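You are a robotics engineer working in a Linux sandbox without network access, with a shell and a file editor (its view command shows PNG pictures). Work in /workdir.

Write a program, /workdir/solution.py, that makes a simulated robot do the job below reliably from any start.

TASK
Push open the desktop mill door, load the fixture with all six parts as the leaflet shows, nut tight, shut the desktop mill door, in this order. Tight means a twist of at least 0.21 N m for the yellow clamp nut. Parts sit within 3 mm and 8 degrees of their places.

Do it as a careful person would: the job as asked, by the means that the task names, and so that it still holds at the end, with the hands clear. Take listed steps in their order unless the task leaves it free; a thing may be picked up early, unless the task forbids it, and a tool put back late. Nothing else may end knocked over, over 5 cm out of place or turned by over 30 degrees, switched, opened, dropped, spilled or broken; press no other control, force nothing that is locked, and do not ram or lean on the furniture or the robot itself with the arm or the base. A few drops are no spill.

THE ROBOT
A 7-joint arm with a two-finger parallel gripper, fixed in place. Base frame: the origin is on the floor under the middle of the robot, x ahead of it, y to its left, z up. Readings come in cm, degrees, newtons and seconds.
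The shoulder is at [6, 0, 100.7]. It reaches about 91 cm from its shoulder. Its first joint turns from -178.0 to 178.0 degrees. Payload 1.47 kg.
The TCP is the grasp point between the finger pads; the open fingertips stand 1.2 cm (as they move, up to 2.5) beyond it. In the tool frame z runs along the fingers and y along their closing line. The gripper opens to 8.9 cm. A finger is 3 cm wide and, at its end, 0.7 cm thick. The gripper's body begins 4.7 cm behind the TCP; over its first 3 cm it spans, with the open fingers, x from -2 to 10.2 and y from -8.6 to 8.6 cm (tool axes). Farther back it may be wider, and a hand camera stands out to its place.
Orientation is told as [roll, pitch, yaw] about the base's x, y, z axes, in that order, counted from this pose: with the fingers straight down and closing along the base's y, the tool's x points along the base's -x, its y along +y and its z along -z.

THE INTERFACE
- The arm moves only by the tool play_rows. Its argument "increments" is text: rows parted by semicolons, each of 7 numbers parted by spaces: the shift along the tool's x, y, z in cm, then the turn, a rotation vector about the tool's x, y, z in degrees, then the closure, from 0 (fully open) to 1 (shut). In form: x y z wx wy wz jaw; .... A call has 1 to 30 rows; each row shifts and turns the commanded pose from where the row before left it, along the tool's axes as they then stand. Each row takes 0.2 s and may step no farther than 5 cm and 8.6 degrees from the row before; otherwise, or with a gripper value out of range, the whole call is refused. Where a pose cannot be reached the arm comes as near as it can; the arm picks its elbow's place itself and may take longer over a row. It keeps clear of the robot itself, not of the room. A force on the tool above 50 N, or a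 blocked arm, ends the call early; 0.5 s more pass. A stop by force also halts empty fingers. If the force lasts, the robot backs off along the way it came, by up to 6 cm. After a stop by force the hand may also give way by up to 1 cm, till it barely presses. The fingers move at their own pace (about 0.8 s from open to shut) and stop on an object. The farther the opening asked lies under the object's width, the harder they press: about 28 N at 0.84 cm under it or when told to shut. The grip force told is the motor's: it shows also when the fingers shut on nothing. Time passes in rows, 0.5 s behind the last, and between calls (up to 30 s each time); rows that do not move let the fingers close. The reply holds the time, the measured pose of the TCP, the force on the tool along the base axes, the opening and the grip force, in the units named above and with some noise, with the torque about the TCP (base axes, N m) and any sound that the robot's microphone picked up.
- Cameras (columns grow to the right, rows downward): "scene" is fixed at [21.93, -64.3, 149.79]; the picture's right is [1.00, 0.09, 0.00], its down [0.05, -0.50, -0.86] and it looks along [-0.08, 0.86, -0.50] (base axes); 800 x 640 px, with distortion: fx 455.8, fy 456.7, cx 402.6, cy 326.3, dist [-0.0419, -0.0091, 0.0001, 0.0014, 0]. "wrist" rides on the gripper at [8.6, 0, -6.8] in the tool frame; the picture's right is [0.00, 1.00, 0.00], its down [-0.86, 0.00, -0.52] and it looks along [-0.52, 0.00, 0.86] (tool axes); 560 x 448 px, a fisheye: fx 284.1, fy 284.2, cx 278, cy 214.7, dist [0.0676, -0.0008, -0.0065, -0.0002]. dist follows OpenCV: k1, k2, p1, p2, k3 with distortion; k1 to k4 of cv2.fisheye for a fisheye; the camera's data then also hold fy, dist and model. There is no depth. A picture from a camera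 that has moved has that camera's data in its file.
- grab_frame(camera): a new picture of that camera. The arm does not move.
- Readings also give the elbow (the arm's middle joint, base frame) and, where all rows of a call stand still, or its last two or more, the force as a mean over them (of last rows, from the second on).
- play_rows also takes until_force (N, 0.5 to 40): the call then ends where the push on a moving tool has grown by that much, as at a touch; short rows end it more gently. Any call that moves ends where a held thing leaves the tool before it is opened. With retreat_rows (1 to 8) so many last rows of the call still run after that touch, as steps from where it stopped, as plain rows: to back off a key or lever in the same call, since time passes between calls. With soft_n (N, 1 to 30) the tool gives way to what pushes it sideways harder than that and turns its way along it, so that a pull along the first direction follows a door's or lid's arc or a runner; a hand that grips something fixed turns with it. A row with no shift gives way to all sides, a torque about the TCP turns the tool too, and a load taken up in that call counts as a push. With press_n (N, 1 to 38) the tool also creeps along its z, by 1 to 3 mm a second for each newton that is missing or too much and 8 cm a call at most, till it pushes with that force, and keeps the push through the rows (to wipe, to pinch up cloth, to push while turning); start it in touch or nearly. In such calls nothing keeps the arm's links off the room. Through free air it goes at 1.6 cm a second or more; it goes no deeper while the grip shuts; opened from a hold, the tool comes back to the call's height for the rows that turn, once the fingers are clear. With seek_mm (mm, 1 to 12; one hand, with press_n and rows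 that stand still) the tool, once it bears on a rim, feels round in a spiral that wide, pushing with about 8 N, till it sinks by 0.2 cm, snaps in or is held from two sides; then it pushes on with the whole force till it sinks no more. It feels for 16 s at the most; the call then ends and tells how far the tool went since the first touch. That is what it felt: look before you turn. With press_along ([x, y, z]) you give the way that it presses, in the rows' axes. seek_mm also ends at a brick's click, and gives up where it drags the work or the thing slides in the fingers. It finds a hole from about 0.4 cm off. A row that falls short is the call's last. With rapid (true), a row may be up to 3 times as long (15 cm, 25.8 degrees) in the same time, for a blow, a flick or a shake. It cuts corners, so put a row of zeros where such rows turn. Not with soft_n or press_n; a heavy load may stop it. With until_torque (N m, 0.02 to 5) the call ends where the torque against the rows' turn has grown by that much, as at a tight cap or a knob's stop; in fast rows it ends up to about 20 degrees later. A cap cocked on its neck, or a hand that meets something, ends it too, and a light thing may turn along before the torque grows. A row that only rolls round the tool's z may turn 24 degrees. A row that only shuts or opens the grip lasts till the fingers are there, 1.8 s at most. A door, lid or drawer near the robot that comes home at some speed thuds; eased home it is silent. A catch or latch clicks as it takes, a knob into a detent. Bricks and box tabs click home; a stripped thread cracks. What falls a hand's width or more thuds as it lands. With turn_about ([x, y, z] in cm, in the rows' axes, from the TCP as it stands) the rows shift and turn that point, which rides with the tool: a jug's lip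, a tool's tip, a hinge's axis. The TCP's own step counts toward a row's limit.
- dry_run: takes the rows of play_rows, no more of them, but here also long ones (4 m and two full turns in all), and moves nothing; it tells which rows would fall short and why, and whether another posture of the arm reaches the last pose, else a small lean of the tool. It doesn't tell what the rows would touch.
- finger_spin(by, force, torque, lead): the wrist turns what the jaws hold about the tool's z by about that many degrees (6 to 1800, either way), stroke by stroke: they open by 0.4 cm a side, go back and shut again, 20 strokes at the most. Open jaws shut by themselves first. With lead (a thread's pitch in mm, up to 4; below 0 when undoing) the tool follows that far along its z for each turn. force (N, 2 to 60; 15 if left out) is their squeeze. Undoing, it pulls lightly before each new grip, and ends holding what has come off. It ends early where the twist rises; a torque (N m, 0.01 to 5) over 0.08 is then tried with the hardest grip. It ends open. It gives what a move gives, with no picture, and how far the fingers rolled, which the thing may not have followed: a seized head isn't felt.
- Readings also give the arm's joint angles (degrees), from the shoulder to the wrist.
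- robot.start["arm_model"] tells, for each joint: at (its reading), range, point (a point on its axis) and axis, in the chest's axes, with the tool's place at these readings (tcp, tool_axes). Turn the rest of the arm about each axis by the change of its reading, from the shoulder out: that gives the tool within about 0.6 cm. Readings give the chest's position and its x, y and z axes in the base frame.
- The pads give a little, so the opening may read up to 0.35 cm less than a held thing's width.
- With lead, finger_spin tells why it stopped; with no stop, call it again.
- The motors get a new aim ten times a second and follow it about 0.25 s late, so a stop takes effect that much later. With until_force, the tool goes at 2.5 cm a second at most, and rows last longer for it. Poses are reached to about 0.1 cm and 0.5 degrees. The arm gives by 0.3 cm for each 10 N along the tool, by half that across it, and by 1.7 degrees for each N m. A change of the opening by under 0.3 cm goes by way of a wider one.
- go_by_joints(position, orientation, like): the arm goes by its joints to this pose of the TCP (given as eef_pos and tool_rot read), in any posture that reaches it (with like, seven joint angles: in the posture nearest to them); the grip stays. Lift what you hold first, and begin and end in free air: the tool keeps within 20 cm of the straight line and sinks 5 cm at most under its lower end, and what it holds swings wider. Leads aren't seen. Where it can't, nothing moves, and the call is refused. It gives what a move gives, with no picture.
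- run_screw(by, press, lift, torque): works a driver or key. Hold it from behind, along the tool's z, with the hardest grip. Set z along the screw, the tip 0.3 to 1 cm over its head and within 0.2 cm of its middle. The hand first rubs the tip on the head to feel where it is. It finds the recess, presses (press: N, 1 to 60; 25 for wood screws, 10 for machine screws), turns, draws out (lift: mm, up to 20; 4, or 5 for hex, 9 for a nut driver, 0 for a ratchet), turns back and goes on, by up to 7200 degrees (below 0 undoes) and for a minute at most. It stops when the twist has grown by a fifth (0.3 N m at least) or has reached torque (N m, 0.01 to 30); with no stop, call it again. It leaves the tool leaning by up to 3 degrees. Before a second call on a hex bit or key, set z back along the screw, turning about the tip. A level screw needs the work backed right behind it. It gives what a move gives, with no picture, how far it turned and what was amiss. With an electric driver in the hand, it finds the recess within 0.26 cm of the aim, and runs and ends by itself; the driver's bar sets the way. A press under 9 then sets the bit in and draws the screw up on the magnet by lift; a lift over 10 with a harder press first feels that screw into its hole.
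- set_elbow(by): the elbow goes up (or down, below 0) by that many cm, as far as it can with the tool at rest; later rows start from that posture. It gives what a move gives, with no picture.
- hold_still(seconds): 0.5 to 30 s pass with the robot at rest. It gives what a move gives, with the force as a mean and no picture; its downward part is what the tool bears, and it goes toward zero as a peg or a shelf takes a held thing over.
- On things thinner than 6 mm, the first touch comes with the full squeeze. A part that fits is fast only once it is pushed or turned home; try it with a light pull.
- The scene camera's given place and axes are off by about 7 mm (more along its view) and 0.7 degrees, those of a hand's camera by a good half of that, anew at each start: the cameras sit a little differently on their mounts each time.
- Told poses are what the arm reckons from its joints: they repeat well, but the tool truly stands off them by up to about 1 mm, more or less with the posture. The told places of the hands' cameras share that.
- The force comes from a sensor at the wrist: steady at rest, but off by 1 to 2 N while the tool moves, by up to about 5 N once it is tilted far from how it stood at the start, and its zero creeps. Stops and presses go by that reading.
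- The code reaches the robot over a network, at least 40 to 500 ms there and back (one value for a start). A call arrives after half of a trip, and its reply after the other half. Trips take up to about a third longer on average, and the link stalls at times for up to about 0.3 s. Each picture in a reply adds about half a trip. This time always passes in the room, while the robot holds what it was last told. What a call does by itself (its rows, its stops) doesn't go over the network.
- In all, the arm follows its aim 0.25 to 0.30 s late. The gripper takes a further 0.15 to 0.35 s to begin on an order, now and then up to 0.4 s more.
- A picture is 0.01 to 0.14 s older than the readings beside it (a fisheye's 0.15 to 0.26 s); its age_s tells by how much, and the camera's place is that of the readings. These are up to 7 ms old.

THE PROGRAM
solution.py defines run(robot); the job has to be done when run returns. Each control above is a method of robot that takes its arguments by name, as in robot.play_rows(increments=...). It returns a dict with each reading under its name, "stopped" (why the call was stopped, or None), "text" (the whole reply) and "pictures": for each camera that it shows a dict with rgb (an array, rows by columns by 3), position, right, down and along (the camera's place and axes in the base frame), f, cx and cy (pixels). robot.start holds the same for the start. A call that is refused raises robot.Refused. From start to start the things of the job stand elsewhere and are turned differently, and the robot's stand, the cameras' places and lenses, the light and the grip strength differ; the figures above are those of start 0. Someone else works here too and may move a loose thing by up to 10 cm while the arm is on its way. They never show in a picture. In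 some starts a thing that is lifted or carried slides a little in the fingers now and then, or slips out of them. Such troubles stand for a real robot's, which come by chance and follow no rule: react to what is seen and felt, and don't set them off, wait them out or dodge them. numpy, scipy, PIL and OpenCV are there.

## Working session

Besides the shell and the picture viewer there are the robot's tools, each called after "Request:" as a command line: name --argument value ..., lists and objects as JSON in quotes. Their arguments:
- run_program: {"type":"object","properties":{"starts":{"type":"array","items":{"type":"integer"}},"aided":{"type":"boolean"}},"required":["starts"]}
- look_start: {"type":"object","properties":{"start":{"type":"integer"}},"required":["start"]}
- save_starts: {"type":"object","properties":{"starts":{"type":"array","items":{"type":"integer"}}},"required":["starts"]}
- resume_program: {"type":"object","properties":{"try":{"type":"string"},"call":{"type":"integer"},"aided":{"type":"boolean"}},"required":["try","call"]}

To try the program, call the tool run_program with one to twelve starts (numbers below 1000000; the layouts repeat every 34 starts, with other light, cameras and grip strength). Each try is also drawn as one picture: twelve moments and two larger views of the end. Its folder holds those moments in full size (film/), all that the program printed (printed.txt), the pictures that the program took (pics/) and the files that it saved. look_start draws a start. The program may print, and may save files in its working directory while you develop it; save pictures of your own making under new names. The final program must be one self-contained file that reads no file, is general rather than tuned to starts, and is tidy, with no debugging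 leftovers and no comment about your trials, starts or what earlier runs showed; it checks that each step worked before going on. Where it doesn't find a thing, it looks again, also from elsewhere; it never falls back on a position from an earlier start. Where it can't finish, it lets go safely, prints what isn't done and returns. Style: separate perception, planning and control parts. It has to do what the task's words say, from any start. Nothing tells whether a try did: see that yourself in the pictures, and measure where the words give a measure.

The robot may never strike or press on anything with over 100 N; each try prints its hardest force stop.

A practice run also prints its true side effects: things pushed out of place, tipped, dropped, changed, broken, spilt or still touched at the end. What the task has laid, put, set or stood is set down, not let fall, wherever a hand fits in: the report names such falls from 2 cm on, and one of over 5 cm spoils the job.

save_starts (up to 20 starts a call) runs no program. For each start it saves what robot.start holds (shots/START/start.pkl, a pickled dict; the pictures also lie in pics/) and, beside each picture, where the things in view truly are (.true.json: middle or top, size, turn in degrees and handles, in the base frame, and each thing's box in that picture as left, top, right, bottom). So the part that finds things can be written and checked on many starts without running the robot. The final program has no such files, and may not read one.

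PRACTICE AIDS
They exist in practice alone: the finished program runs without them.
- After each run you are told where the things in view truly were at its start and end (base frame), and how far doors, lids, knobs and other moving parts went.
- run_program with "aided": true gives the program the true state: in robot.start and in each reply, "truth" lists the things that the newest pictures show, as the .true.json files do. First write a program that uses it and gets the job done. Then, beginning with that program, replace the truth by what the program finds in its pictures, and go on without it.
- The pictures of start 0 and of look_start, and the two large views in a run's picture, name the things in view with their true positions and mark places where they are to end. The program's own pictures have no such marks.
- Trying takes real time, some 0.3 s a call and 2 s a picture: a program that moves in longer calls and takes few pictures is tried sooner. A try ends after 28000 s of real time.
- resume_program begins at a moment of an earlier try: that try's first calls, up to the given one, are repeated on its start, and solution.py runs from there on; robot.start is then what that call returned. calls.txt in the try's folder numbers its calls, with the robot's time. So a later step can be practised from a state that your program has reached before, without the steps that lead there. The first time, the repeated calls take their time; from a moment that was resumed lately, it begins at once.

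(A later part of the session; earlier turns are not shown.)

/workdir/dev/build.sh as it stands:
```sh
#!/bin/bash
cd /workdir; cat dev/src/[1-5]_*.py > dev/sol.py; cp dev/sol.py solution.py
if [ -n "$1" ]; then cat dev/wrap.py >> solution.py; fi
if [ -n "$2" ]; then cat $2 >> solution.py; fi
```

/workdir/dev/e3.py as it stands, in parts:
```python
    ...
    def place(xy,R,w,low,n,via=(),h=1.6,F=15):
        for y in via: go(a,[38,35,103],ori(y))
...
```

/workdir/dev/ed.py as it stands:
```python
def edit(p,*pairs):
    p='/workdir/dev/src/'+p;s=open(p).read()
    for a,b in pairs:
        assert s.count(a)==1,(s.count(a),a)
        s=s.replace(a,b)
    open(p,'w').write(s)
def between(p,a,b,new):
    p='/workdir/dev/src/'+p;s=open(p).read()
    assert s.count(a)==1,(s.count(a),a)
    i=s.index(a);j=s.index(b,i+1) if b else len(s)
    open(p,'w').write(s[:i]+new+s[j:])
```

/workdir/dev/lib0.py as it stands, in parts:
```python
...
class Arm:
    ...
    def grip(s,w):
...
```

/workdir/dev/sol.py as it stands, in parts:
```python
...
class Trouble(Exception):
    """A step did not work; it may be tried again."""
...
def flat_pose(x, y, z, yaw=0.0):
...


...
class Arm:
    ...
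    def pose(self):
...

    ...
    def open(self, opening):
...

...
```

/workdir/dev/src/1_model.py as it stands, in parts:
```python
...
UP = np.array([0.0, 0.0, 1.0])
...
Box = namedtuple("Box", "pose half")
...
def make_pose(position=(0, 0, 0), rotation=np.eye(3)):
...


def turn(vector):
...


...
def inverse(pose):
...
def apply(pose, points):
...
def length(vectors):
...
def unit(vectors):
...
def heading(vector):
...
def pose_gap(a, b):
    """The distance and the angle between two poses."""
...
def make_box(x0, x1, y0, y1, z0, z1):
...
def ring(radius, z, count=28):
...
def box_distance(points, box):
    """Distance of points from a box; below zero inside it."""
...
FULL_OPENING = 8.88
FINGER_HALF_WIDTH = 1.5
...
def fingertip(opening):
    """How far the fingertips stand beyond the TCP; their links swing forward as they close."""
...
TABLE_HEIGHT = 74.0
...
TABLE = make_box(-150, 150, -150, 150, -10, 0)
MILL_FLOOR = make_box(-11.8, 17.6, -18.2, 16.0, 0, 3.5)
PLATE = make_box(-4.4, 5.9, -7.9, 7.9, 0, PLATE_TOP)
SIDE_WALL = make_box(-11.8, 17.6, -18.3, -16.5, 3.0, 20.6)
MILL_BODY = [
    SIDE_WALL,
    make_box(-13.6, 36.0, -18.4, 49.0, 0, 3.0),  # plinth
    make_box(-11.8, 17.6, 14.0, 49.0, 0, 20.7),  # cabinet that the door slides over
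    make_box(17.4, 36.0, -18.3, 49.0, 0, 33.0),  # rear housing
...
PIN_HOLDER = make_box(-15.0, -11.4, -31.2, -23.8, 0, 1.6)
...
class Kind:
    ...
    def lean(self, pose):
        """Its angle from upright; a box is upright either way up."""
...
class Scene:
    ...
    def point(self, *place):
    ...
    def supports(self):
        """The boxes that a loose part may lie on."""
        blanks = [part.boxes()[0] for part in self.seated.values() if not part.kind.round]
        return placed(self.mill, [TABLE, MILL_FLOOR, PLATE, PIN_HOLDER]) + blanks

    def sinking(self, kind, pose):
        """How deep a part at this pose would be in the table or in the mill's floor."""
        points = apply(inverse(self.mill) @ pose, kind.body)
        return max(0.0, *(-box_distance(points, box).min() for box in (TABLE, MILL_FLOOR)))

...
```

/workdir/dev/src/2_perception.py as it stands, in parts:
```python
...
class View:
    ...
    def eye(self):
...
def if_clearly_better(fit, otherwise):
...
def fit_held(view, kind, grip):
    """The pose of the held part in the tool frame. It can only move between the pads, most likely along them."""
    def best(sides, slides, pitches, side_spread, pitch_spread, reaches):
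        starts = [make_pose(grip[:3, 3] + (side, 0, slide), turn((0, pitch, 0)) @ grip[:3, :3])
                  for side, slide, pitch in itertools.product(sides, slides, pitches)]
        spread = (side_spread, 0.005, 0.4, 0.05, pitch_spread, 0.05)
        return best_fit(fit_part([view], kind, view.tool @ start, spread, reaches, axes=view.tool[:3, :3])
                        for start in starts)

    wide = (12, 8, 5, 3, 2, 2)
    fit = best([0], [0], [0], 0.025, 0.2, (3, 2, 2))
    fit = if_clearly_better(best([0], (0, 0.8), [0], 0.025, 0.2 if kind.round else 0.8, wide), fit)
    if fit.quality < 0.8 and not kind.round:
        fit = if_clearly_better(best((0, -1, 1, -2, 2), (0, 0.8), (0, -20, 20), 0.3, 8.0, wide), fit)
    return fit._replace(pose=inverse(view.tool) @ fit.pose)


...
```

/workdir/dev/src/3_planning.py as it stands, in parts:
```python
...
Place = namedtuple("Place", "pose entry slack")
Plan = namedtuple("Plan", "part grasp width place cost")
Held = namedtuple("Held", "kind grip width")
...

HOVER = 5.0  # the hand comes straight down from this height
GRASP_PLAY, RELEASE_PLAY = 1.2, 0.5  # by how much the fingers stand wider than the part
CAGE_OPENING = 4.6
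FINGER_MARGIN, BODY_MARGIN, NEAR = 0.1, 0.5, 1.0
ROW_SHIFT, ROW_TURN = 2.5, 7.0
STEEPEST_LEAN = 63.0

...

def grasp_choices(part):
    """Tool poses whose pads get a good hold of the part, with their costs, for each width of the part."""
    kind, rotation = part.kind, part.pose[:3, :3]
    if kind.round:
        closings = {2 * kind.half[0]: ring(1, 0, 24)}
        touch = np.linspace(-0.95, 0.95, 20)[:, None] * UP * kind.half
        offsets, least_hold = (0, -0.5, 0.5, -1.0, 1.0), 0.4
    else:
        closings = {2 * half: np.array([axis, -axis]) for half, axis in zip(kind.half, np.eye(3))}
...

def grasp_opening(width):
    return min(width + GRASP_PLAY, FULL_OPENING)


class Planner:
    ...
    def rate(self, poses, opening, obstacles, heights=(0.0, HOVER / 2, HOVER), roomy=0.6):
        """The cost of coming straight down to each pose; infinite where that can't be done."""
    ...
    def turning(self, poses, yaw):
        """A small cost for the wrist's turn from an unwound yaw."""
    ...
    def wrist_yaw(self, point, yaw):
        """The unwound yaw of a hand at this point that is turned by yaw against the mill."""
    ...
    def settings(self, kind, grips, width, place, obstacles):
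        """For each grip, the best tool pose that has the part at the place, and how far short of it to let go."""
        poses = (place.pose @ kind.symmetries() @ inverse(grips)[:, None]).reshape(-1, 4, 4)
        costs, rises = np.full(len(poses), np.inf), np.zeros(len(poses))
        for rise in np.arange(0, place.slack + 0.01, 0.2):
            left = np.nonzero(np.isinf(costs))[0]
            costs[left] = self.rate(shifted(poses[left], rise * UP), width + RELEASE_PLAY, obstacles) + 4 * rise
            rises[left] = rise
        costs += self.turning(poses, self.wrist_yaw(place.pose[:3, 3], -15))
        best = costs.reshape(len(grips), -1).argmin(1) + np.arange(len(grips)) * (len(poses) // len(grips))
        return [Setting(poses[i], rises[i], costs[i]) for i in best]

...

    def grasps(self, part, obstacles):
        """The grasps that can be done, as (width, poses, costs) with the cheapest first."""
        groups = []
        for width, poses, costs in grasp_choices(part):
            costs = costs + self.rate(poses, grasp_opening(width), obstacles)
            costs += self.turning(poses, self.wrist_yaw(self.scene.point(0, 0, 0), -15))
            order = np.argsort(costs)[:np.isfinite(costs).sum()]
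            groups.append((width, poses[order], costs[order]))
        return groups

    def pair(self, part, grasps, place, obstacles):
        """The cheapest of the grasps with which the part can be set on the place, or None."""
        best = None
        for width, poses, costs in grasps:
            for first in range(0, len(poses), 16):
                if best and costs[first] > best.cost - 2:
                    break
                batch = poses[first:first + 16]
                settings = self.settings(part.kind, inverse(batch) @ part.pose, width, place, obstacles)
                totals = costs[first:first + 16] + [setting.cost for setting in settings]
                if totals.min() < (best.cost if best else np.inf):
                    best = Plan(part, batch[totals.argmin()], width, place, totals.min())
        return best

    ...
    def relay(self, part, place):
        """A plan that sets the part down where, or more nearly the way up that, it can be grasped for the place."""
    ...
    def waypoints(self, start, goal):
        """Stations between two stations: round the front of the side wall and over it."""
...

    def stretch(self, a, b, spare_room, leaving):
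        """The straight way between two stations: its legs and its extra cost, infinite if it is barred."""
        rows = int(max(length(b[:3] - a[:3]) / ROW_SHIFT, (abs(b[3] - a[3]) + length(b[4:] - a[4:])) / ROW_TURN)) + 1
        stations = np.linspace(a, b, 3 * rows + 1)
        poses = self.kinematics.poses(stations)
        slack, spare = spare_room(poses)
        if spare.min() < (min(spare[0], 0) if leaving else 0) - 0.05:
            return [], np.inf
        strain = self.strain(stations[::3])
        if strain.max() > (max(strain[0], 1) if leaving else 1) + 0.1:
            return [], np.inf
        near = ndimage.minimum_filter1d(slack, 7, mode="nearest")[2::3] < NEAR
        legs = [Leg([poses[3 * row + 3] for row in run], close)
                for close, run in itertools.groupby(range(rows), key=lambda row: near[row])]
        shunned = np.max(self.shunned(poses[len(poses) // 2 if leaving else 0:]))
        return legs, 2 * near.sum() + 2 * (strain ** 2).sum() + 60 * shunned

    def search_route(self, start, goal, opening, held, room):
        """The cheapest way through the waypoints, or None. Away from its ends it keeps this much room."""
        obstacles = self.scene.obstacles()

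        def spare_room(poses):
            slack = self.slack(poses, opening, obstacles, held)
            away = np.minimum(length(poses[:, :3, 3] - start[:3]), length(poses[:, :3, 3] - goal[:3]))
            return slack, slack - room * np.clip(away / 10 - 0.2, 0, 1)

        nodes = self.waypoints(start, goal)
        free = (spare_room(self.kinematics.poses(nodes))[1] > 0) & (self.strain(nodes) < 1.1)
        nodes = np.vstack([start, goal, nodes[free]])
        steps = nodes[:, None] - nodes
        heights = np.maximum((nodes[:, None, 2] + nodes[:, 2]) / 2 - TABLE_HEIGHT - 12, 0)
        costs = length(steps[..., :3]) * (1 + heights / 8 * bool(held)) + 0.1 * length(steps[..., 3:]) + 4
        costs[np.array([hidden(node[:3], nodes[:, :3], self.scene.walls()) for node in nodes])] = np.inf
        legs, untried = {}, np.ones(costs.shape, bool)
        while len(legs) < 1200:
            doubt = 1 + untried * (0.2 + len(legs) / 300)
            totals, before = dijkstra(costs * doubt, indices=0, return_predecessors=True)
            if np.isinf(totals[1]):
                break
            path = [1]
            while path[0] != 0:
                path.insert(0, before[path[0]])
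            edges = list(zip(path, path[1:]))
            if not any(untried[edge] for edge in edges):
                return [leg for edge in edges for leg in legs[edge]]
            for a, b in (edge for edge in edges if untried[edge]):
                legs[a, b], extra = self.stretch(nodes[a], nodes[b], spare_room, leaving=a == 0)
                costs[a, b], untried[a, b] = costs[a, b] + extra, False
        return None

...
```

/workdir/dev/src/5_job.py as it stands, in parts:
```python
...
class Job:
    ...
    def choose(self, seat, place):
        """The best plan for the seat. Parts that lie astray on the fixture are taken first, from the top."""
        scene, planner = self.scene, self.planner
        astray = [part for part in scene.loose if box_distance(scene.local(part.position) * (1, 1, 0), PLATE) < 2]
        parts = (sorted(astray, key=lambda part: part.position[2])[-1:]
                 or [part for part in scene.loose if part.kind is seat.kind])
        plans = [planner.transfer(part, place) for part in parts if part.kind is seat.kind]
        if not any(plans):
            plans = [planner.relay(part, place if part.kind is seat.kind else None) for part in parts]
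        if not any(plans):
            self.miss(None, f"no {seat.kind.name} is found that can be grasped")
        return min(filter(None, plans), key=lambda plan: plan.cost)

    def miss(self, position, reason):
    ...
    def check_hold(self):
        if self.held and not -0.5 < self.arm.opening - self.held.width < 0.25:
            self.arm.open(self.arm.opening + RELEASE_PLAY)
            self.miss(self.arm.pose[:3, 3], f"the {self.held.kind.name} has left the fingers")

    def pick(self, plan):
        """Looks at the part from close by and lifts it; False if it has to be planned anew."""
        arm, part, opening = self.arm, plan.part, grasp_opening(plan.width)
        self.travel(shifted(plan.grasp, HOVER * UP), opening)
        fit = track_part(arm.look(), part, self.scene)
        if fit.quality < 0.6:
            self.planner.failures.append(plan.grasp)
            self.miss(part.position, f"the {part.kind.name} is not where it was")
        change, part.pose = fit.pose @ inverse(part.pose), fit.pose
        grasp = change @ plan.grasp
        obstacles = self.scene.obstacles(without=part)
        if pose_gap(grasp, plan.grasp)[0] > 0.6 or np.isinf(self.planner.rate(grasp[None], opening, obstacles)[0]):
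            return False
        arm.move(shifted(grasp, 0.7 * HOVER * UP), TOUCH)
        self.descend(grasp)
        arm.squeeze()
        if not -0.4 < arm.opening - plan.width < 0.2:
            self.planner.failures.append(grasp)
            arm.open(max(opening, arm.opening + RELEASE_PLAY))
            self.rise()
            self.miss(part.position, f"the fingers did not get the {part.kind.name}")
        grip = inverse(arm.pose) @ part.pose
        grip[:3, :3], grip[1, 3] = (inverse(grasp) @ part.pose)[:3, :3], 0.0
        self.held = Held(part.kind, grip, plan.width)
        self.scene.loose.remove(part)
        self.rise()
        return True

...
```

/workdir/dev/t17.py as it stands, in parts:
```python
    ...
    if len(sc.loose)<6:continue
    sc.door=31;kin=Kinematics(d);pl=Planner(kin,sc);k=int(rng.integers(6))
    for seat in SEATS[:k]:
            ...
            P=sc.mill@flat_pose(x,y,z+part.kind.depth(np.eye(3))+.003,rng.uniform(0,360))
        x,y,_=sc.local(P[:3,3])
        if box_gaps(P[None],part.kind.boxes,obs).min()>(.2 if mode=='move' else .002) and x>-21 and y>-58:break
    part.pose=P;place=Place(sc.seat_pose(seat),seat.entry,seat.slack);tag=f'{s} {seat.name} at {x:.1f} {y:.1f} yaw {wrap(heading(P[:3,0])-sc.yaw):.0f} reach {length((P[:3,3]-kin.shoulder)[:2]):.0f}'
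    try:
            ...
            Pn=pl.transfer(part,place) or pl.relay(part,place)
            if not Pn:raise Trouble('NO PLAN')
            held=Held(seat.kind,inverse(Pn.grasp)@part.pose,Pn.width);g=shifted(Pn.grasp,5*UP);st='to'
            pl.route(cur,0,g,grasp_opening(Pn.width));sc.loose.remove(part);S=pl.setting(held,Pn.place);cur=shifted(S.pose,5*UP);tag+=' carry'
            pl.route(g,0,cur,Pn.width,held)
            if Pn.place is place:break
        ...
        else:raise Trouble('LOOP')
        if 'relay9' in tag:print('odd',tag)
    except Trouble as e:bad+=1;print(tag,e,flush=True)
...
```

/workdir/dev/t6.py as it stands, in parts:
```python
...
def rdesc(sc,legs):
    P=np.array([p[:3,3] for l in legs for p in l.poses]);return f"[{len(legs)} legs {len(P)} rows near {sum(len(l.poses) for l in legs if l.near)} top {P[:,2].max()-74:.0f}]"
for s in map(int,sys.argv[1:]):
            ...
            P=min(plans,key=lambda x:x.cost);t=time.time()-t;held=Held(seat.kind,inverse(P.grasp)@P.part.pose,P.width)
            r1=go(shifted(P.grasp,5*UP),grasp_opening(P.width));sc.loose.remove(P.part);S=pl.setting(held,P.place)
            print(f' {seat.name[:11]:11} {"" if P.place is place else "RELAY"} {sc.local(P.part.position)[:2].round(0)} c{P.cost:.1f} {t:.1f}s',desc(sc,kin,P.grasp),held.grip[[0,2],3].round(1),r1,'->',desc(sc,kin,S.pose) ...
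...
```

```bash
cd /workdir/dev; export OMP_NUM_THREADS=1 OPENBLAS_NUM_THREADS=1; awk '/fingers did not get/{p=1} p&&/find_parts/{print}' ../runs/018_start112/log.txt | head -2; rm -rf src_v2; cp -r src src_v2; cat > p.py <<'E'
from ed import *
edit('2_perception.py',('''    fit = if_clearly_better(best([0], (0, 0.8), [0], 0.025, 0.2 if kind.round else 0.8, wide), fit)
''','''    slid = best([0], (0, 0.8), [0], 0.025, 0.2 if kind.round else 0.8, wide)
    if pose_gap(slid.pose, view.tool @ grip)[0] > 0.25:
        fit = if_clearly_better(slid, fit)
'''))
edit('1_model.py',('''MILL_BODY = [
    SIDE_WALL,
    make_box(-13.6, 36.0, -18.4, 49.0, 0, 3.0),  # plinth
''','''MILL_BODY = [
    SIDE_WALL,
    PLINTH,
'''),
('''MILL_FLOOR = make_box(''','''PLINTH = make_box(-13.45, 36.0, -18.4, 49.0, 0, 3.0)
MILL_FLOOR = make_box('''),
('''[TABLE, MILL_FLOOR, PLATE, PIN_HOLDER]) + blanks''','''[TABLE, PLINTH, MILL_FLOOR, PLATE, PIN_HOLDER]) + blanks'''))
edit('3_planning.py',
('"part grasp width place cost"','"part grasp width opening place cost"'),
('''GRASP_PLAY, RELEASE_PLAY = 1.2, 0.5  # by how much the fingers stand wider than the part
''','''GRASP_PLAY, LEAST_PLAY = 1.2, 0.5  # by how much the fingers stand wider than the part
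'''),
('width + RELEASE_PLAY, obstacles','width + LEAST_PLAY, obstacles'),
('''ROW_SHIFT, ROW_TURN = 2.5, 7.0
''','''ROW_SHIFT, CARRY_SHIFT, ROW_TURN = 2.5, 1.2, 7.0
'''),
('''        for width, poses, costs in grasps:
''','''        for width, opening, poses, costs in grasps:
'''),
('batch[totals.argmin()], width, place','batch[totals.argmin()], width, opening, place'),
('''    def stretch(self, a, b, spare_room, leaving):''','''    def stretch(self, a, b, spare_room, pace, leaving):'''),
('length(b[:3] - a[:3]) / ROW_SHIFT','length(b[:3] - a[:3]) / pace'),
('nodes[b], spare_room, leaving','nodes[b], spare_room, pace, leaving'),
('''        nodes = self.waypoints(start, goal)
''','''        pace, hang = ROW_SHIFT, HOVER
        if held:
            carried = self.kinematics.poses(start[None])[0] @ held.grip
            pace, hang = CARRY_SHIFT, start[2] - carried[2, 3] + held.kind.depth(carried[:3, :3])
        nodes = self.waypoints(start, goal, hang + CARRY_HEIGHT)
'''),
('''        heights = np.maximum((nodes[:, None, 2] + nodes[:, 2]) / 2 - TABLE_HEIGHT - 12, 0)
        costs = length(steps[..., :3]) * (1 + heights / 8 * bool(held)) + 0.1 * length(steps[..., 3:]) + 4
''','''        falls = np.min([box_distance(nodes[:, :3] - hang * UP, box) for box in self.scene.supports()], 0)
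        risks = np.maximum(falls - CARRY_HEIGHT, 0) / 5 * bool(held)
        costs = length(steps[..., :3]) * (1 + risks[:, None] + risks) + 0.1 * length(steps[..., 3:]) + 4
'''),
('''HOVER = 5.0  # the hand comes straight down from this height
''','''HOVER = 5.0  # the hand comes straight down from this height
CARRY_HEIGHT = 5.0  # of a carried part's underside: just over the other parts and the mill's sill
'''))
between('3_planning.py','def grasp_choices','def grasp_opening','''def closings(kind):
    """The ways to pinch a part, in its own frame: the width, the middle, the directions, the points that the
    pads can touch, and the share of those that they must cover."""
    if not kind.round:
        touch = np.array(list(itertools.product(np.linspace(-0.9, 0.9, 10), repeat=3))) * kind.half
        return [(2 * half, 0 * UP, np.array([axis, -axis]), touch, 0.12) for half, axis in zip(kind.half, np.eye(3))]
    return [(2 * kind.half[0], 0 * UP, ring(1, 0, 24), np.linspace(-0.95, 0.95, 20)[:, None] * UP * kind.half, 0.4),
            (2 * kind.half[2] + kind.foot, -kind.foot / 2 * UP, np.array([UP, -UP]), ring(kind.foot_radius, 0), 0.99)]


def grasp_choices(part):
    """Tool poses whose pads get a good hold of the part, with their costs, for each width of the part."""
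    kind, rotation = part.kind, part.pose[:3, :3]
    offsets = (0, -0.5, 0.5, -1.0, 1.0) if kind.round else (0, -0.5, 0.5, -1.3, 1.3, -2.2, 2.2)
    lifts = {kind.finger_lift: 0.0, 0.22: 0.3} if kind.lean(part.pose) < 45 else {0.22: 0.0, 1.2: 0.0}
    for width, middle, directions, touch, least_hold in closings(kind):
        tip, middle, poses, costs = fingertip(width), apply(part.pose, middle), [], []
        for closing in directions @ rotation.T:
            if abs(closing[2]) > 0.55:
                continue
            side = unit(np.cross(UP, closing))
            down = np.cross(side, closing)
            underside = (kind.body @ rotation.T @ down).max()
            for pitch in (0, -10, 10, -20, 20, -30, 30, -45, 45, -60, 60):
                axes = np.c_[side, closing, down] @ turn((0, pitch, 0))
                for offset, (lift, extra) in itertools.product(offsets, lifts.items()):
                    depth = min(underside, 3.7 - underside) - lift - FINGER_HALF_WIDTH * abs(axes[:, 0] @ down)
                    poses.append(make_pose(middle + offset * side + depth * down - tip * axes[:, 2], axes))
                    costs.append(extra + 0.7 * abs(offset) + 6 * max(width + GRASP_PLAY - FULL_OPENING, 0))
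        if poses:
            poses = np.array(poses)
            local = (inverse(poses) @ part.pose)[:, :3] @ np.c_[touch, np.ones(len(touch))].T
            hold = ((np.abs(local[:, 0]) < FINGER_HALF_WIDTH) & (local[:, 2] < tip)).mean(1)
            good = hold >= least_hold
            yield width, poses[good], (np.array(costs) + 2 * least_hold / np.maximum(hold, 0.01))[good]


''')
between('3_planning.py','    def grasps(self, part','    def pair(','''    def grasps(self, part, obstacles):
        """The grasps that can be done, as (width, opening, poses, costs) with the cheapest first."""
        groups = []
        for width, poses, own in grasp_choices(part):
            own = own + self.turning(poses, self.wrist_yaw(self.scene.point(0, 0, 0), -15))
            for opening, extra in ((grasp_opening(width), 0), (min(width + LEAST_PLAY, FULL_OPENING), 6)):
                costs = own + extra + self.rate(poses, opening, obstacles)
                order = np.argsort(costs)[:np.isfinite(costs).sum()]
                groups.append((width, opening, poses[order], costs[order]))
                poses, own = poses[np.isinf(costs)], own[np.isinf(costs)]
        return groups

''')
s=open('src/5_job.py').read().replace('RELEASE_PLAY','LEAST_PLAY');open('src/5_job.py','w').write(s)
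edit('5_job.py',('self.arm, plan.part, grasp_opening(plan.width)','self.arm, plan.part, plan.opening'),
('''        grip = inverse(arm.pose) @ part.pose
        grip[:3, :3], grip[1, 3] = (inverse(grasp) @ part.pose)[:3, :3], 0.0
''','''        grip = inverse(grasp) @ part.pose  # the pads square and centre the part
        grip[0:3:2, 3] = apply(inverse(arm.pose), part.position)[0:3:2]
'''))
E
python p.py; ./build.sh w; sed -i 's/grasp_opening(Pn.width)/Pn.opening/' t17.py; sed -i 's/grasp_opening(P.width)/P.opening/' t6.py
python - <<'E'
s=open('/workdir/dev/t6.py').read()
s=s.replace('''top {P[:,2].max()-74:.0f}]"''','''top {P[:,2].max()-74:.0f} sill {max([q[2] for q in sc.local(P) if q[0]<-10 and q[1]>-18] or [0]):.0f} x {sc.local(P)[:,0].min():.0f}]"''')
open('/workdir/dev/t6.py','w').write(s)
E
cat > p.py <<'E'
from ed import *
between('3_planning.py','    def waypoints','        bearing = heading(scene.point(-20','''    def waypoints(self, start, goal, low):
        """Stations between two stations: round the front of the side wall, from this height up, and over it."""
        scene = self.scene
        spots = [end[:3] + shift for end in (start, goal) for shift in (0 * UP, 5 * UP)]
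        for end in (start, goal):
            x, y, z = scene.local(end[:3])
            spots += [scene.point(x, y, 29), scene.point(x, y, 39), scene.point(x, -33 if y < -17 else -2, z)]
        spots += [scene.point(*spot) for spot in (
            (-6, -34, low), (-19.4, -25, low), (-19.4, -10, low), (-9.5, -3, low), (-8, -3, low + 3.5),
            (-20, -27, low + 1), (-20, -9, low + 1), (-20, -27, 15), (-20, -8, 15), (-9, -2, 15),
            (-6, -33, 29), (-6, -3, 29), (-14, -18, 39))]
''')
E
python p.py; ./build.sh w; python t6.py 9 12 3 2>&1 | cut -c1-250
```

```text
   > find_parts nut [  3.5 -38.7   1.2] 0; bar [  0.2 -57.9   0.6] 0
== 9 [ 20.8 -40.8   0. ]
 look yaw -15 lean 0 [1 legs 6 rows near 0 top 38 sill 0 x -9]0.1s look yaw -30 lean 0 [1 legs 5 rows near 0 top 27 sill 0 x -7]0.1s
 door yaw 0 lean 12 [2 legs 12 rows near 3 top 27 sill 24 x -15]0.1s fix yaw 0 lean 0 [3 legs 19 rows near 0 top 29 sill 29 x -15]0.4s fix yaw -30 lean 0 [1 legs 5 rows near 0 top 14 sill 0 x 6]0.1s
 left stop p  [ 15. -37.] c1.8 0.6s yaw -35 lean 0 [0.  1.7] [3 legs 32 rows near 0 top 29 sill 0 x -6]0.4s -> yaw -15 lean 0 0.0 [6 legs 72 rows near 4 top 14 sill 11 x -19]0.4s
 right stop   [ -6. -24.] c3.5 0.2s yaw 125 lean 0 [-1.   1.7] [6 legs 58 rows near 4 top 29 sill 0 x -5]0.3s -> yaw -15 lean 0 0.0 [7 legs 79 rows near 2 top 14 sill 12 x -19]0.5s
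 left blank   [ -2. -38.] c2.7 0.3s yaw -66 lean 0 [-0.5  2.1] [5 legs 32 rows near 3 top 13 sill 11 x -19]0.5s -> yaw -0 lean 0 0.0 [7 legs 62 rows near 5 top 15 sill 11 x -19]0.6s
 right blank  [ -2. -51.] c3.3 0.2s yaw 176 lean 0 [-0.5  2.1] [4 legs 44 rows near 2 top 13 sill 11 x -19]0.2s -> yaw 0 lean 0 0.0 [7 legs 60 rows near 5 top 13 sill 10 x -19]0.2s
 clamp bar    [  3. -27.] c5.8 0.1s yaw -163 lean 0 [0.  2.2] [4 legs 50 rows near 0 top 29 sill 0 x -0]0.4s -> yaw -90 lean 0 0.6000000000000001 [7 legs 68 rows near 3 top 15 sill 11 x -19]0.7s
 clamp nut    [-11. -39.] c1.5 0.4s yaw -25 lean 0 [0.  1.6] [5 legs 28 rows near 0 top 15 sill 12 x -19]0.5s -> yaw -15 lean 0 0.0 [4 legs 48 rows near 0 top 17 sill 10 x -19]0.4s
 shut yaw -0 lean 12 [3 legs 18 rows near 0 top 29 sill 29 x -15]0.3s total 8s
== 12 [ 20.8 -42.2   0. ]
 look yaw 0 lean 0 [1 legs 5 rows near 0 top 34 sill 0 x -8]0.1s look yaw -30 lean 0 [1 legs 5 rows near 0 top 27 sill 0 x -7]0.1s
 door yaw 0 lean 24 [2 legs 12 rows near 3 top 27 sill 24 x -15]0.1s fix yaw -0 lean 0 [3 legs 16 rows near 2 top 23 sill 23 x -13]0.2s fix yaw -30 lean 0 [1 legs 5 rows near 0 top 14 sill 0 x 6]0.1s
 left stop p  [  4. -32.] c3.2 1.3s yaw -27 lean 10 [-0.1  2. ] [4 legs 31 rows near 0 top 39 sill 0 x 4]0.7s -> yaw 0 lean 10 0.0 [6 legs 62 rows near 3 top 14 sill 11 x -19]0.2s
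 right stop   [ -5. -38.] c1.7 0.4s yaw -10 lean 0 [0.  1.7] [4 legs 27 rows near 0 top 14 sill 12 x -19]0.3s -> yaw -15 lean 0 0.0 [3 legs 51 rows near 0 top 14 sill 11 x -19]0.3s
 left blank   [ -5. -30.] c4.0 0.2s yaw -116 lean 0 [0.5 2.1] [6 legs 40 rows near 10 top 13 sill 12 x -20]0.8s -> yaw -180 lean 0 0.0 [10 legs 77 rows near 11 top 13 sill 8 x -19]1.1s
 right blank RELAY [  2. -22.] c7.2 0.3s yaw 94 lean 20 [0.1 2.3] [3 legs 35 rows near 0 top 29 sill 0 x -0]0.1s -> yaw 90 lean 20 0.0 [1 legs 8 rows near 0 top 8 sill 0 x -2]0.1s
 right blank  [ -2. -30.] c2.5 0.1s yaw 0 lean 0 [-0.5  2.1] [3 legs 42 rows near 5 top 8 sill 0 x -2]0.1s -> yaw 0 lean 0 0.0 [4 legs 46 rows near 2 top 13 sill 10 x -19]0.4s
 clamp bar    [ -3. -44.] c6.0 0.1s yaw -169 lean 0 [0.  2.2] [4 legs 46 rows near 0 top 13 sill 12 x -19]0.3s -> yaw -90 lean 0 0.6000000000000001 [7 legs 68 rows near 3 top 15 sill 11 x -19]0.9s
 clamp nut    [ 10. -34.] c1.1 0.3s yaw -23 lean 0 [0.  1.6] [4 legs 32 rows near 0 top 29 sill 0 x 0]0.5s -> yaw -15 lean 0 0.0 [4 legs 60 rows near 0 top 17 sill 10 x -19]0.3s
 shut yaw -167 lean 19 [4 legs 40 rows near 3 top 29 sill 25 x -15]0.3s total 10s
== 3 [ 19.4 -49.9   0. ]
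 look yaw -30 lean 0 [1 legs 35 rows near 0 top 32 sill 0 x -8]0.1s look yaw -45 lean 0 [1 legs 6 rows near 0 top 27 sill 0 x -6]0.1s
 door yaw 0 lean 0 [2 legs 12 rows near 2 top 27 sill 24 x -15]0.0s fix yaw 0 lean 0 [3 legs 19 rows near 0 top 29 sill 29 x -15]0.4s fix yaw -30 lean 0 [1 legs 5 rows near 0 top 14 sill 0 x 6]0.1s
 left stop p  [ -9. -44.] c1.9 0.6s yaw -52 lean 0 [0.  1.7] [3 legs 30 rows near 0 top 29 sill 0 x -9]0.5s -> yaw -15 lean 0 0.0 [6 legs 60 rows near 4 top 14 sill 11 x -19]0.4s
 right stop   [-15. -20.] c4.4 0.3s yaw -102 lean 10 [0.1 2. ] [8 legs 34 rows near 6 top 14 sill 12 x -19]0.6s -> yaw -15 lean 10 0.0 [4 legs 40 rows near 1 top 14 sill 11 x -19]0.3s
 left blank   [ -4. -31.] c3.2 0.3s yaw -156 lean 0 [-0.5  2.1] [6 legs 52 rows near 0 top 15 sill 12 x -20]0.7s -> yaw 0 lean 0 0.0 [8 legs 73 rows near 5 top 15 sill 11 x -19]0.6s
 right blank  [-15. -38.] c3.7 0.2s yaw 157 lean 0 [-0.5  2.1] [4 legs 47 rows near 2 top 13 sill 11 x -19]0.2s -> yaw 0 lean 0 0.0 [5 legs 57 rows near 2 top 13 sill 10 x -19]0.3s
 clamp bar    [  0. -41.] c5.4 0.2s yaw -88 lean 0 [0.  2.2] [5 legs 36 rows near 0 top 13 sill 12 x -19]0.5s -> yaw -90 lean 0 0.6000000000000001 [6 legs 73 rows near 0 top 15 sill 11 x -19]0.8s
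 clamp nut    [-13. -48.] c1.6 0.4s yaw -53 lean 0 [0.  1.6] [7 legs 40 rows near 0 top 15 sill 12 x -20]0.8s -> yaw -15 lean 0 0.0 [4 legs 54 rows near 0 top 17 sill 10 x -19]0.4s
 shut yaw 0 lean 0 [3 legs 16 rows near 0 top 29 sill 29 x -15]0.4s total 9s
```

```bash
cd /workdir/dev; export OMP_NUM_THREADS=1 OPENBLAS_NUM_THREADS=1; cat > p.py <<'E'
from ed import *
edit('1_model.py',('''    def sinking(self''','''    def falls(self, points):
        """How far a part would fall from each point; from near a support's edge it goes on to the one below."""
        tops = [np.where(box_distance(points, Box(box.pose, box.half + (-2, -2, 99))) < 0,
                         box.pose[2, 3] + box.half[2], 0) for box in self.supports()]
        return points[..., 2] - np.max(tops, 0)

    def sinking(self'''))
edit('3_planning.py',('''        falls = np.min([box_distance(nodes[:, :3] - hang * UP, box) for box in self.scene.supports()], 0)
        risks = np.maximum(falls - CARRY_HEIGHT, 0) / 5 * bool(held)
        costs = length(steps[..., :3]) * (1 + risks[:, None] + risks) + 0.1 * length(steps[..., 3:]) + 4
''','''        costs = length(steps[..., :3]) + 0.1 * length(steps[..., 3:]) + 4
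        if held:
            ways = nodes[:, :3] + np.linspace(0.1, 0.9, 5)[:, None, None, None] * steps[..., :3]
            costs += length(steps[..., :3]) * np.maximum(self.scene.falls(ways) - low, 0).mean(0)
'''),
('''        pace, hang = ROW_SHIFT, HOVER
''','''        pace, low = ROW_SHIFT, 2 * HOVER
'''),
('''            pace, hang = CARRY_SHIFT, start[2] - carried[2, 3] + held.kind.depth(carried[:3, :3])
        nodes = self.waypoints(start, goal, hang + CARRY_HEIGHT)''','''            pace, low = CARRY_SHIFT, CARRY_HEIGHT + start[2] - carried[2, 3] + held.kind.depth(carried[:3, :3])
        nodes = self.waypoints(start, goal, low)'''))
E
python p.py; ./build.sh w; python t6.py 9 12 3 0 5 2>&1 | sed 's/.*->/   ->/' | cut -c1-150
```

```text
== 9 [ 20.8 -40.8   0. ]
 look yaw -15 lean 0 [1 legs 6 rows near 0 top 38 sill 0 x -9]0.1s look yaw -30 lean 0 [1 legs 5 rows near 0 top 27 sill 0 x -7]0.1s
 door yaw 0 lean 12 [2 legs 12 rows near 3 top 27 sill 24 x -15]0.1s fix yaw 0 lean 0 [3 legs 19 rows near 0 top 29 sill 29 x -15]0.4s fix yaw -30 lea
   -> yaw -15 lean 0 0.0 [6 legs 72 rows near 4 top 14 sill 11 x -19]0.6s
   -> yaw -15 lean 0 0.0 [6 legs 78 rows near 2 top 14 sill 11 x -19]0.5s
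   -> yaw -0 lean 0 0.0 [7 legs 67 rows near 5 top 15 sill 8 x -19]0.8s
   -> yaw 0 lean 0 0.0 [8 legs 74 rows near 5 top 13 sill 10 x -19]0.5s
   -> yaw -90 lean 0 0.6000000000000001 [11 legs 89 rows near 2 top 15 sill 8 x -19]0.7s
   -> yaw -15 lean 0 0.0 [4 legs 50 rows near 0 top 17 sill 8 x -19]0.2s
 shut yaw -0 lean 12 [3 legs 18 rows near 0 top 29 sill 29 x -15]0.4s total 9s
== 12 [ 20.8 -42.2   0. ]
 look yaw 0 lean 0 [1 legs 5 rows near 0 top 34 sill 0 x -8]0.1s look yaw -30 lean 0 [1 legs 5 rows near 0 top 27 sill 0 x -7]0.1s
 door yaw 0 lean 24 [2 legs 12 rows near 3 top 27 sill 24 x -15]0.1s fix yaw -0 lean 0 [3 legs 16 rows near 2 top 23 sill 23 x -13]0.2s fix yaw -30 le
   -> yaw 0 lean 10 0.0 [8 legs 66 rows near 6 top 14 sill 9 x -19]0.3s
   -> yaw -15 lean 0 0.0 [3 legs 51 rows near 0 top 14 sill 11 x -19]0.3s
   -> yaw -180 lean 0 0.0 [10 legs 64 rows near 15 top 13 sill 8 x -19]0.8s
   -> yaw 90 lean 20 0.0 [1 legs 8 rows near 0 top 8 sill 0 x -2]0.1s
   -> yaw 0 lean 0 0.0 [8 legs 54 rows near 8 top 13 sill 8 x -19]0.6s
   -> yaw -90 lean 0 0.6000000000000001 [12 legs 80 rows near 5 top 15 sill 8 x -19]0.7s
   -> yaw -15 lean 0 0.0 [4 legs 62 rows near 0 top 17 sill 8 x -19]0.2s
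 shut yaw -167 lean 19 [4 legs 40 rows near 3 top 29 sill 25 x -15]0.4s total 10s
== 3 [ 19.4 -49.9   0. ]
 look yaw -30 lean 0 [1 legs 35 rows near 0 top 32 sill 0 x -8]0.1s look yaw -45 lean 0 [1 legs 6 rows near 0 top 27 sill 0 x -6]0.1s
 door yaw 0 lean 0 [2 legs 12 rows near 2 top 27 sill 24 x -15]0.1s fix yaw 0 lean 0 [3 legs 19 rows near 0 top 29 sill 29 x -15]0.4s fix yaw -30 lean
   -> yaw -15 lean 0 0.0 [6 legs 60 rows near 4 top 14 sill 11 x -19]0.7s
   -> yaw -15 lean 10 0.0 [6 legs 55 rows near 2 top 14 sill 9 x -19]0.3s
   -> yaw 0 lean 0 0.0 [8 legs 74 rows near 5 top 15 sill 8 x -19]0.8s
   -> yaw 0 lean 0 0.0 [4 legs 56 rows near 2 top 13 sill 10 x -19]0.3s
   -> yaw -90 lean 0 0.6000000000000001 [9 legs 75 rows near 9 top 15 sill 8 x -19]0.9s
   -> yaw -15 lean 0 0.0 [4 legs 56 rows near 0 top 17 sill 8 x -19]0.2s
 shut yaw 0 lean 0 [3 legs 16 rows near 0 top 29 sill 29 x -15]0.4s total 10s
== 0 [ 19.4 -47.1   0. ]
 look yaw 0 lean 0 [1 legs 7 rows near 0 top 31 sill 0 x -8]0.1s look yaw -30 lean 0 [1 legs 5 rows near 0 top 27 sill 0 x -7]0.1s
 door yaw -180 lean 12 [2 legs 24 rows near 5 top 27 sill 24 x -15]0.1s fix yaw 0 lean 0 [4 legs 31 rows near 2 top 29 sill 29 x -15]0.2s fix yaw -30 
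   -> yaw -15 lean 20 0.0 [11 legs 103 rows near 6 top 14 sill 9 x -20]0.8s
   -> yaw -15 lean 20 0.0 [7 legs 95 rows near 3 top 14 sill 11 x -20]0.5s
   -> yaw -0 lean 0 0.0 [7 legs 59 rows near 5 top 15 sill 8 x -19]1.0s
   -> yaw -90 lean 10 0.0 [2 legs 28 rows near 1 top 8 sill 0 x 7]0.1s
   -> yaw 0 lean 0 0.0 [10 legs 92 rows near 8 top 13 sill 8 x -19]0.6s
   -> yaw -90 lean 0 0.6000000000000001 [9 legs 81 rows near 9 top 15 sill 8 x -19]0.7s
   -> yaw -15 lean 0 0.0 [4 legs 50 rows near 0 top 17 sill 8 x -19]0.2s
 shut yaw 0 lean 12 [3 legs 18 rows near 0 top 29 sill 29 x -15]0.2s total 9s
== 5 [ 20.1 -42.2   0. ]
 look yaw 0 lean 0 [1 legs 7 rows near 0 top 36 sill 0 x -8]0.0s look yaw -30 lean 0 [1 legs 5 rows near 0 top 27 sill 0 x -7]0.1s
 door yaw 0 lean 24 [2 legs 12 rows near 3 top 27 sill 24 x -15]0.0s fix yaw 0 lean 0 [3 legs 16 rows near 2 top 23 sill 23 x -13]0.2s fix yaw -30 lea
   -> yaw -0 lean 10 0.0 [7 legs 40 rows near 6 top 14 sill 9 x -19]0.3s
   -> yaw -15 lean 0 0.0 [3 legs 46 rows near 0 top 14 sill 11 x -19]0.2s
   -> yaw 0 lean 0 0.0 [7 legs 66 rows near 5 top 15 sill 8 x -19]0.8s
   -> yaw 0 lean 0 0.0 [8 legs 67 rows near 7 top 13 sill 11 x -19]0.3s
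   -> yaw -90 lean 0 0.6000000000000001 [7 legs 61 rows near 2 top 15 sill 8 x -19]0.3s
   -> yaw -15 lean 10 0.0 [5 legs 54 rows near 0 top 17 sill 8 x -19]0.2s
 shut yaw -167 lean 19 [4 legs 41 rows near 3 top 29 sill 25 x -15]0.3s total 9s
```

```bash
cd /workdir/dev; export OMP_NUM_THREADS=1 OPENBLAS_NUM_THREADS=1; cat > p.py <<'E'
from ed import *
edit('3_planning.py',('costs += length(steps[..., :3]) * np.maximum(self.scene.falls','costs += 2.5 * length(steps[..., :3]) * np.maximum(self.scene.falls'))
s=open('t17.py').read()
s=s.replace("k=int(rng.integers(6))","k=int(rng.integers(2 if mode=='pin' else 6))")
s=s.replace("""        x,y,_=sc.local(P[:3,3])""","""        if mode=='pin':
            x,y=rng.uniform(-21,10),rng.uniform(-30,12);z=3.5 if x>-11.8 and y>-17 else 0
            P=sc.mill@flat_pose(x,y,z+.703,rng.uniform(0,360))@make_pose(rotation=turn((0,90,0)))
        x,y,_=sc.local(P[:3,3])""").replace("heading(P[:3,0])","heading(P[:3,2 if mode==\"pin\" else 0])").replace("if 'relay9' in tag:","if 'relay9' in tag and mode!='pin':")
open('t17.py','w').write(s)
E
python p.py; ./build.sh w; python t6.py 9 12 2>&1 | sed 's/.*->/   ->/' | grep -e '->'| cut -c1-150; time python t17.py 1 80 pin
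```

```text
   -> yaw -15 lean 0 0.0 [6 legs 72 rows near 4 top 14 sill 11 x -19]0.8s
   -> yaw -15 lean 0 0.0 [9 legs 93 rows near 2 top 14 sill 9 x -19]0.6s
   -> yaw -0 lean 0 0.0 [7 legs 63 rows near 5 top 15 sill 8 x -19]0.7s
   -> yaw 0 lean 0 0.0 [10 legs 87 rows near 8 top 13 sill 8 x -19]0.7s
   -> yaw -90 lean 0 0.6000000000000001 [10 legs 70 rows near 12 top 15 sill 8 x -19]0.5s
   -> yaw -15 lean 0 0.0 [4 legs 50 rows near 0 top 17 sill 8 x -19]0.2s
   -> yaw 0 lean 10 0.0 [8 legs 66 rows near 6 top 14 sill 9 x -19]0.3s
   -> yaw -15 lean 0 0.0 [5 legs 56 rows near 0 top 14 sill 9 x -19]0.3s
   -> yaw -180 lean 0 0.0 [10 legs 64 rows near 15 top 13 sill 8 x -19]0.8s
   -> yaw 90 lean 20 0.0 [1 legs 8 rows near 0 top 8 sill 0 x -2]0.1s
   -> yaw 0 lean 0 0.0 [8 legs 54 rows near 8 top 13 sill 8 x -19]0.6s
   -> yaw -90 lean 0 0.6000000000000001 [11 legs 79 rows near 12 top 15 sill 8 x -19]0.7s
   -> yaw -15 lean 0 0.0 [4 legs 62 rows near 0 top 17 sill 8 x -19]0.2s
12 right stop pin at 4.0 10.5 yaw 54 reach 76 NO PLAN
16 right stop pin at 1.5 -14.7 yaw 161 reach 51 NO PLAN
19 left stop pin at -5.9 -21.1 yaw 48 reach 44 NO PLAN
31 right stop pin at -4.7 -23.7 yaw -13 reach 48 NO PLAN
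16 left stop pin at 9.2 -3.7 yaw -110 reach 64 NO PLAN
20 right stop pin at -14.8 11.5 yaw -87 reach 49 NO PLAN
25 left stop pin at 8.6 3.5 yaw -118 reach 73 NO PLAN
12 left stop pin at 8.9 1.6 yaw 122 reach 72 NO PLAN
18 right stop pin at 9.4 -21.7 yaw 172 reach 58 NO PLAN
22 right stop pin at 9.7 0.5 yaw -48 reach 78 NO PLAN
23 left stop pin at 7.4 5.9 yaw 80 reach 78 NO PLAN
8 left stop pin at -11.3 -14.8 yaw -161 reach 49 NO PLAN
29 right stop pin at -0.1 -12.3 yaw 9 reach 53 NO PLAN
28 right stop pin at -14.4 -22.6 yaw 26 reach 38 NO PLAN
17 right stop pin at 6.0 -13.9 yaw -179 reach 60 NO PLAN
12 right stop pin at 3.4 -14.9 yaw -165 reach 56 NO PLAN
19 left stop pin at 9.4 0.7 yaw -61 reach 68 NO PLAN
25 left stop pin at -9.1 -20.1 yaw 13 reach 44 NO PLAN
24 right stop pin at -10.2 -26.5 yaw -126 reach 41 NO PLAN
27 left stop pin at 7.6 9.3 yaw -148 reach 74 NO PLAN
18 right stop pin at 5.5 -11.8 yaw 1 reach 58 NO PLAN
23 left stop pin at 3.5 11.9 yaw 171 reach 78 NO PLAN
30 left stop pin at -14.8 -3.5 yaw -65 reach 48 NO PLAN
8 left stop pin at -7.0 8.8 yaw 26 reach 69 NO PLAN
31 left stop pin at -15.1 10.3 yaw -71 reach 54 NO PLAN
3 left stop pin at -14.5 -12.2 yaw -101 reach 38 NO PLAN
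2 left stop pin at 7.6 -12.6 yaw 12 reach 66 NO PLAN
20 left stop pin at -3.0 12.0 yaw 108 reach 60 NO PLAN
9 right stop pin at -6.8 11.5 yaw -146 reach 66 NO PLAN
33 right stop pin at 8.6 -2.0 yaw 110 reach 61 NO PLAN
19 right stop pin at -0.6 -14.7 yaw -174 reach 51 NO PLAN
bad 31 of 80
real	1m31.151s
user	1m30.335s
sys	0m0.531s
```

```bash
cd /workdir/dev; export OMP_NUM_THREADS=1 OPENBLAS_NUM_THREADS=1; cat > p.py <<'E'
from ed import *
edit('3_planning.py',('ring(kind.foot_radius, 0), 0.99)','ring(kind.foot_radius, 0), 0.65)'),
('(0, -0.5, 0.5, -1.0, 1.0) if kind.round','(0, -0.5, 0.5, -1.0, 1.0, -1.25, 1.25) if kind.round'))
edit('5_job.py',('''        if not any(plans):
            self.miss(None''','''        if not any(plans):  # make room round it
            plans = [planner.relay(other, None) for other in scene.loose if other not in parts
                     and any(length(other.position - part.position) < 9 for part in parts)]
        if not any(plans):
            self.miss(None'''))
s=open('t17.py').read()
s=s.replace("            if not Pn:raise Trouble('NO PLAN')","""            if not Pn:
                o=[x for x in (pl.relay(o,None) for o in sc.loose if o is not part and length(o.position-part.position)<9) if x]
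                if not o:raise Trouble('NO PLAN')
                o=min(o,key=lambda x:x.cost);o.part.pose=o.place.pose;tag+=' cleared';continue""")
open('t17.py','w').write(s)
E
python p.py; ./build.sh w; time python t17.py 1 80 pin | grep -v -E "at (-?[0-9]\.[0-9]) (-1[0-5]|-?[0-9]|1[0-2])\.[0-9] "; time python t17.py 5 200
```

```text
19 left stop pin at -5.9 -21.1 yaw 48 reach 44 cleared NO PLAN
20 right stop pin at -14.8 11.5 yaw -87 reach 49 NO PLAN
25 left stop pin at -9.1 -20.1 yaw 13 reach 44 NO PLAN
24 right stop pin at -10.2 -26.5 yaw -126 reach 41 NO PLAN
30 left stop pin at -14.8 -3.5 yaw -65 reach 48 cleared NO PLAN
31 left stop pin at -15.1 10.3 yaw -71 reach 54 NO PLAN
3 left stop pin at -14.5 -12.2 yaw -101 reach 38 cleared NO PLAN
bad 20 of 80
bad 0 of 200
real	2m4.928s
user	2m4.187s
sys	0m0.666s

real	3m33.414s
user	3m32.252s
sys	0m1.084s
```

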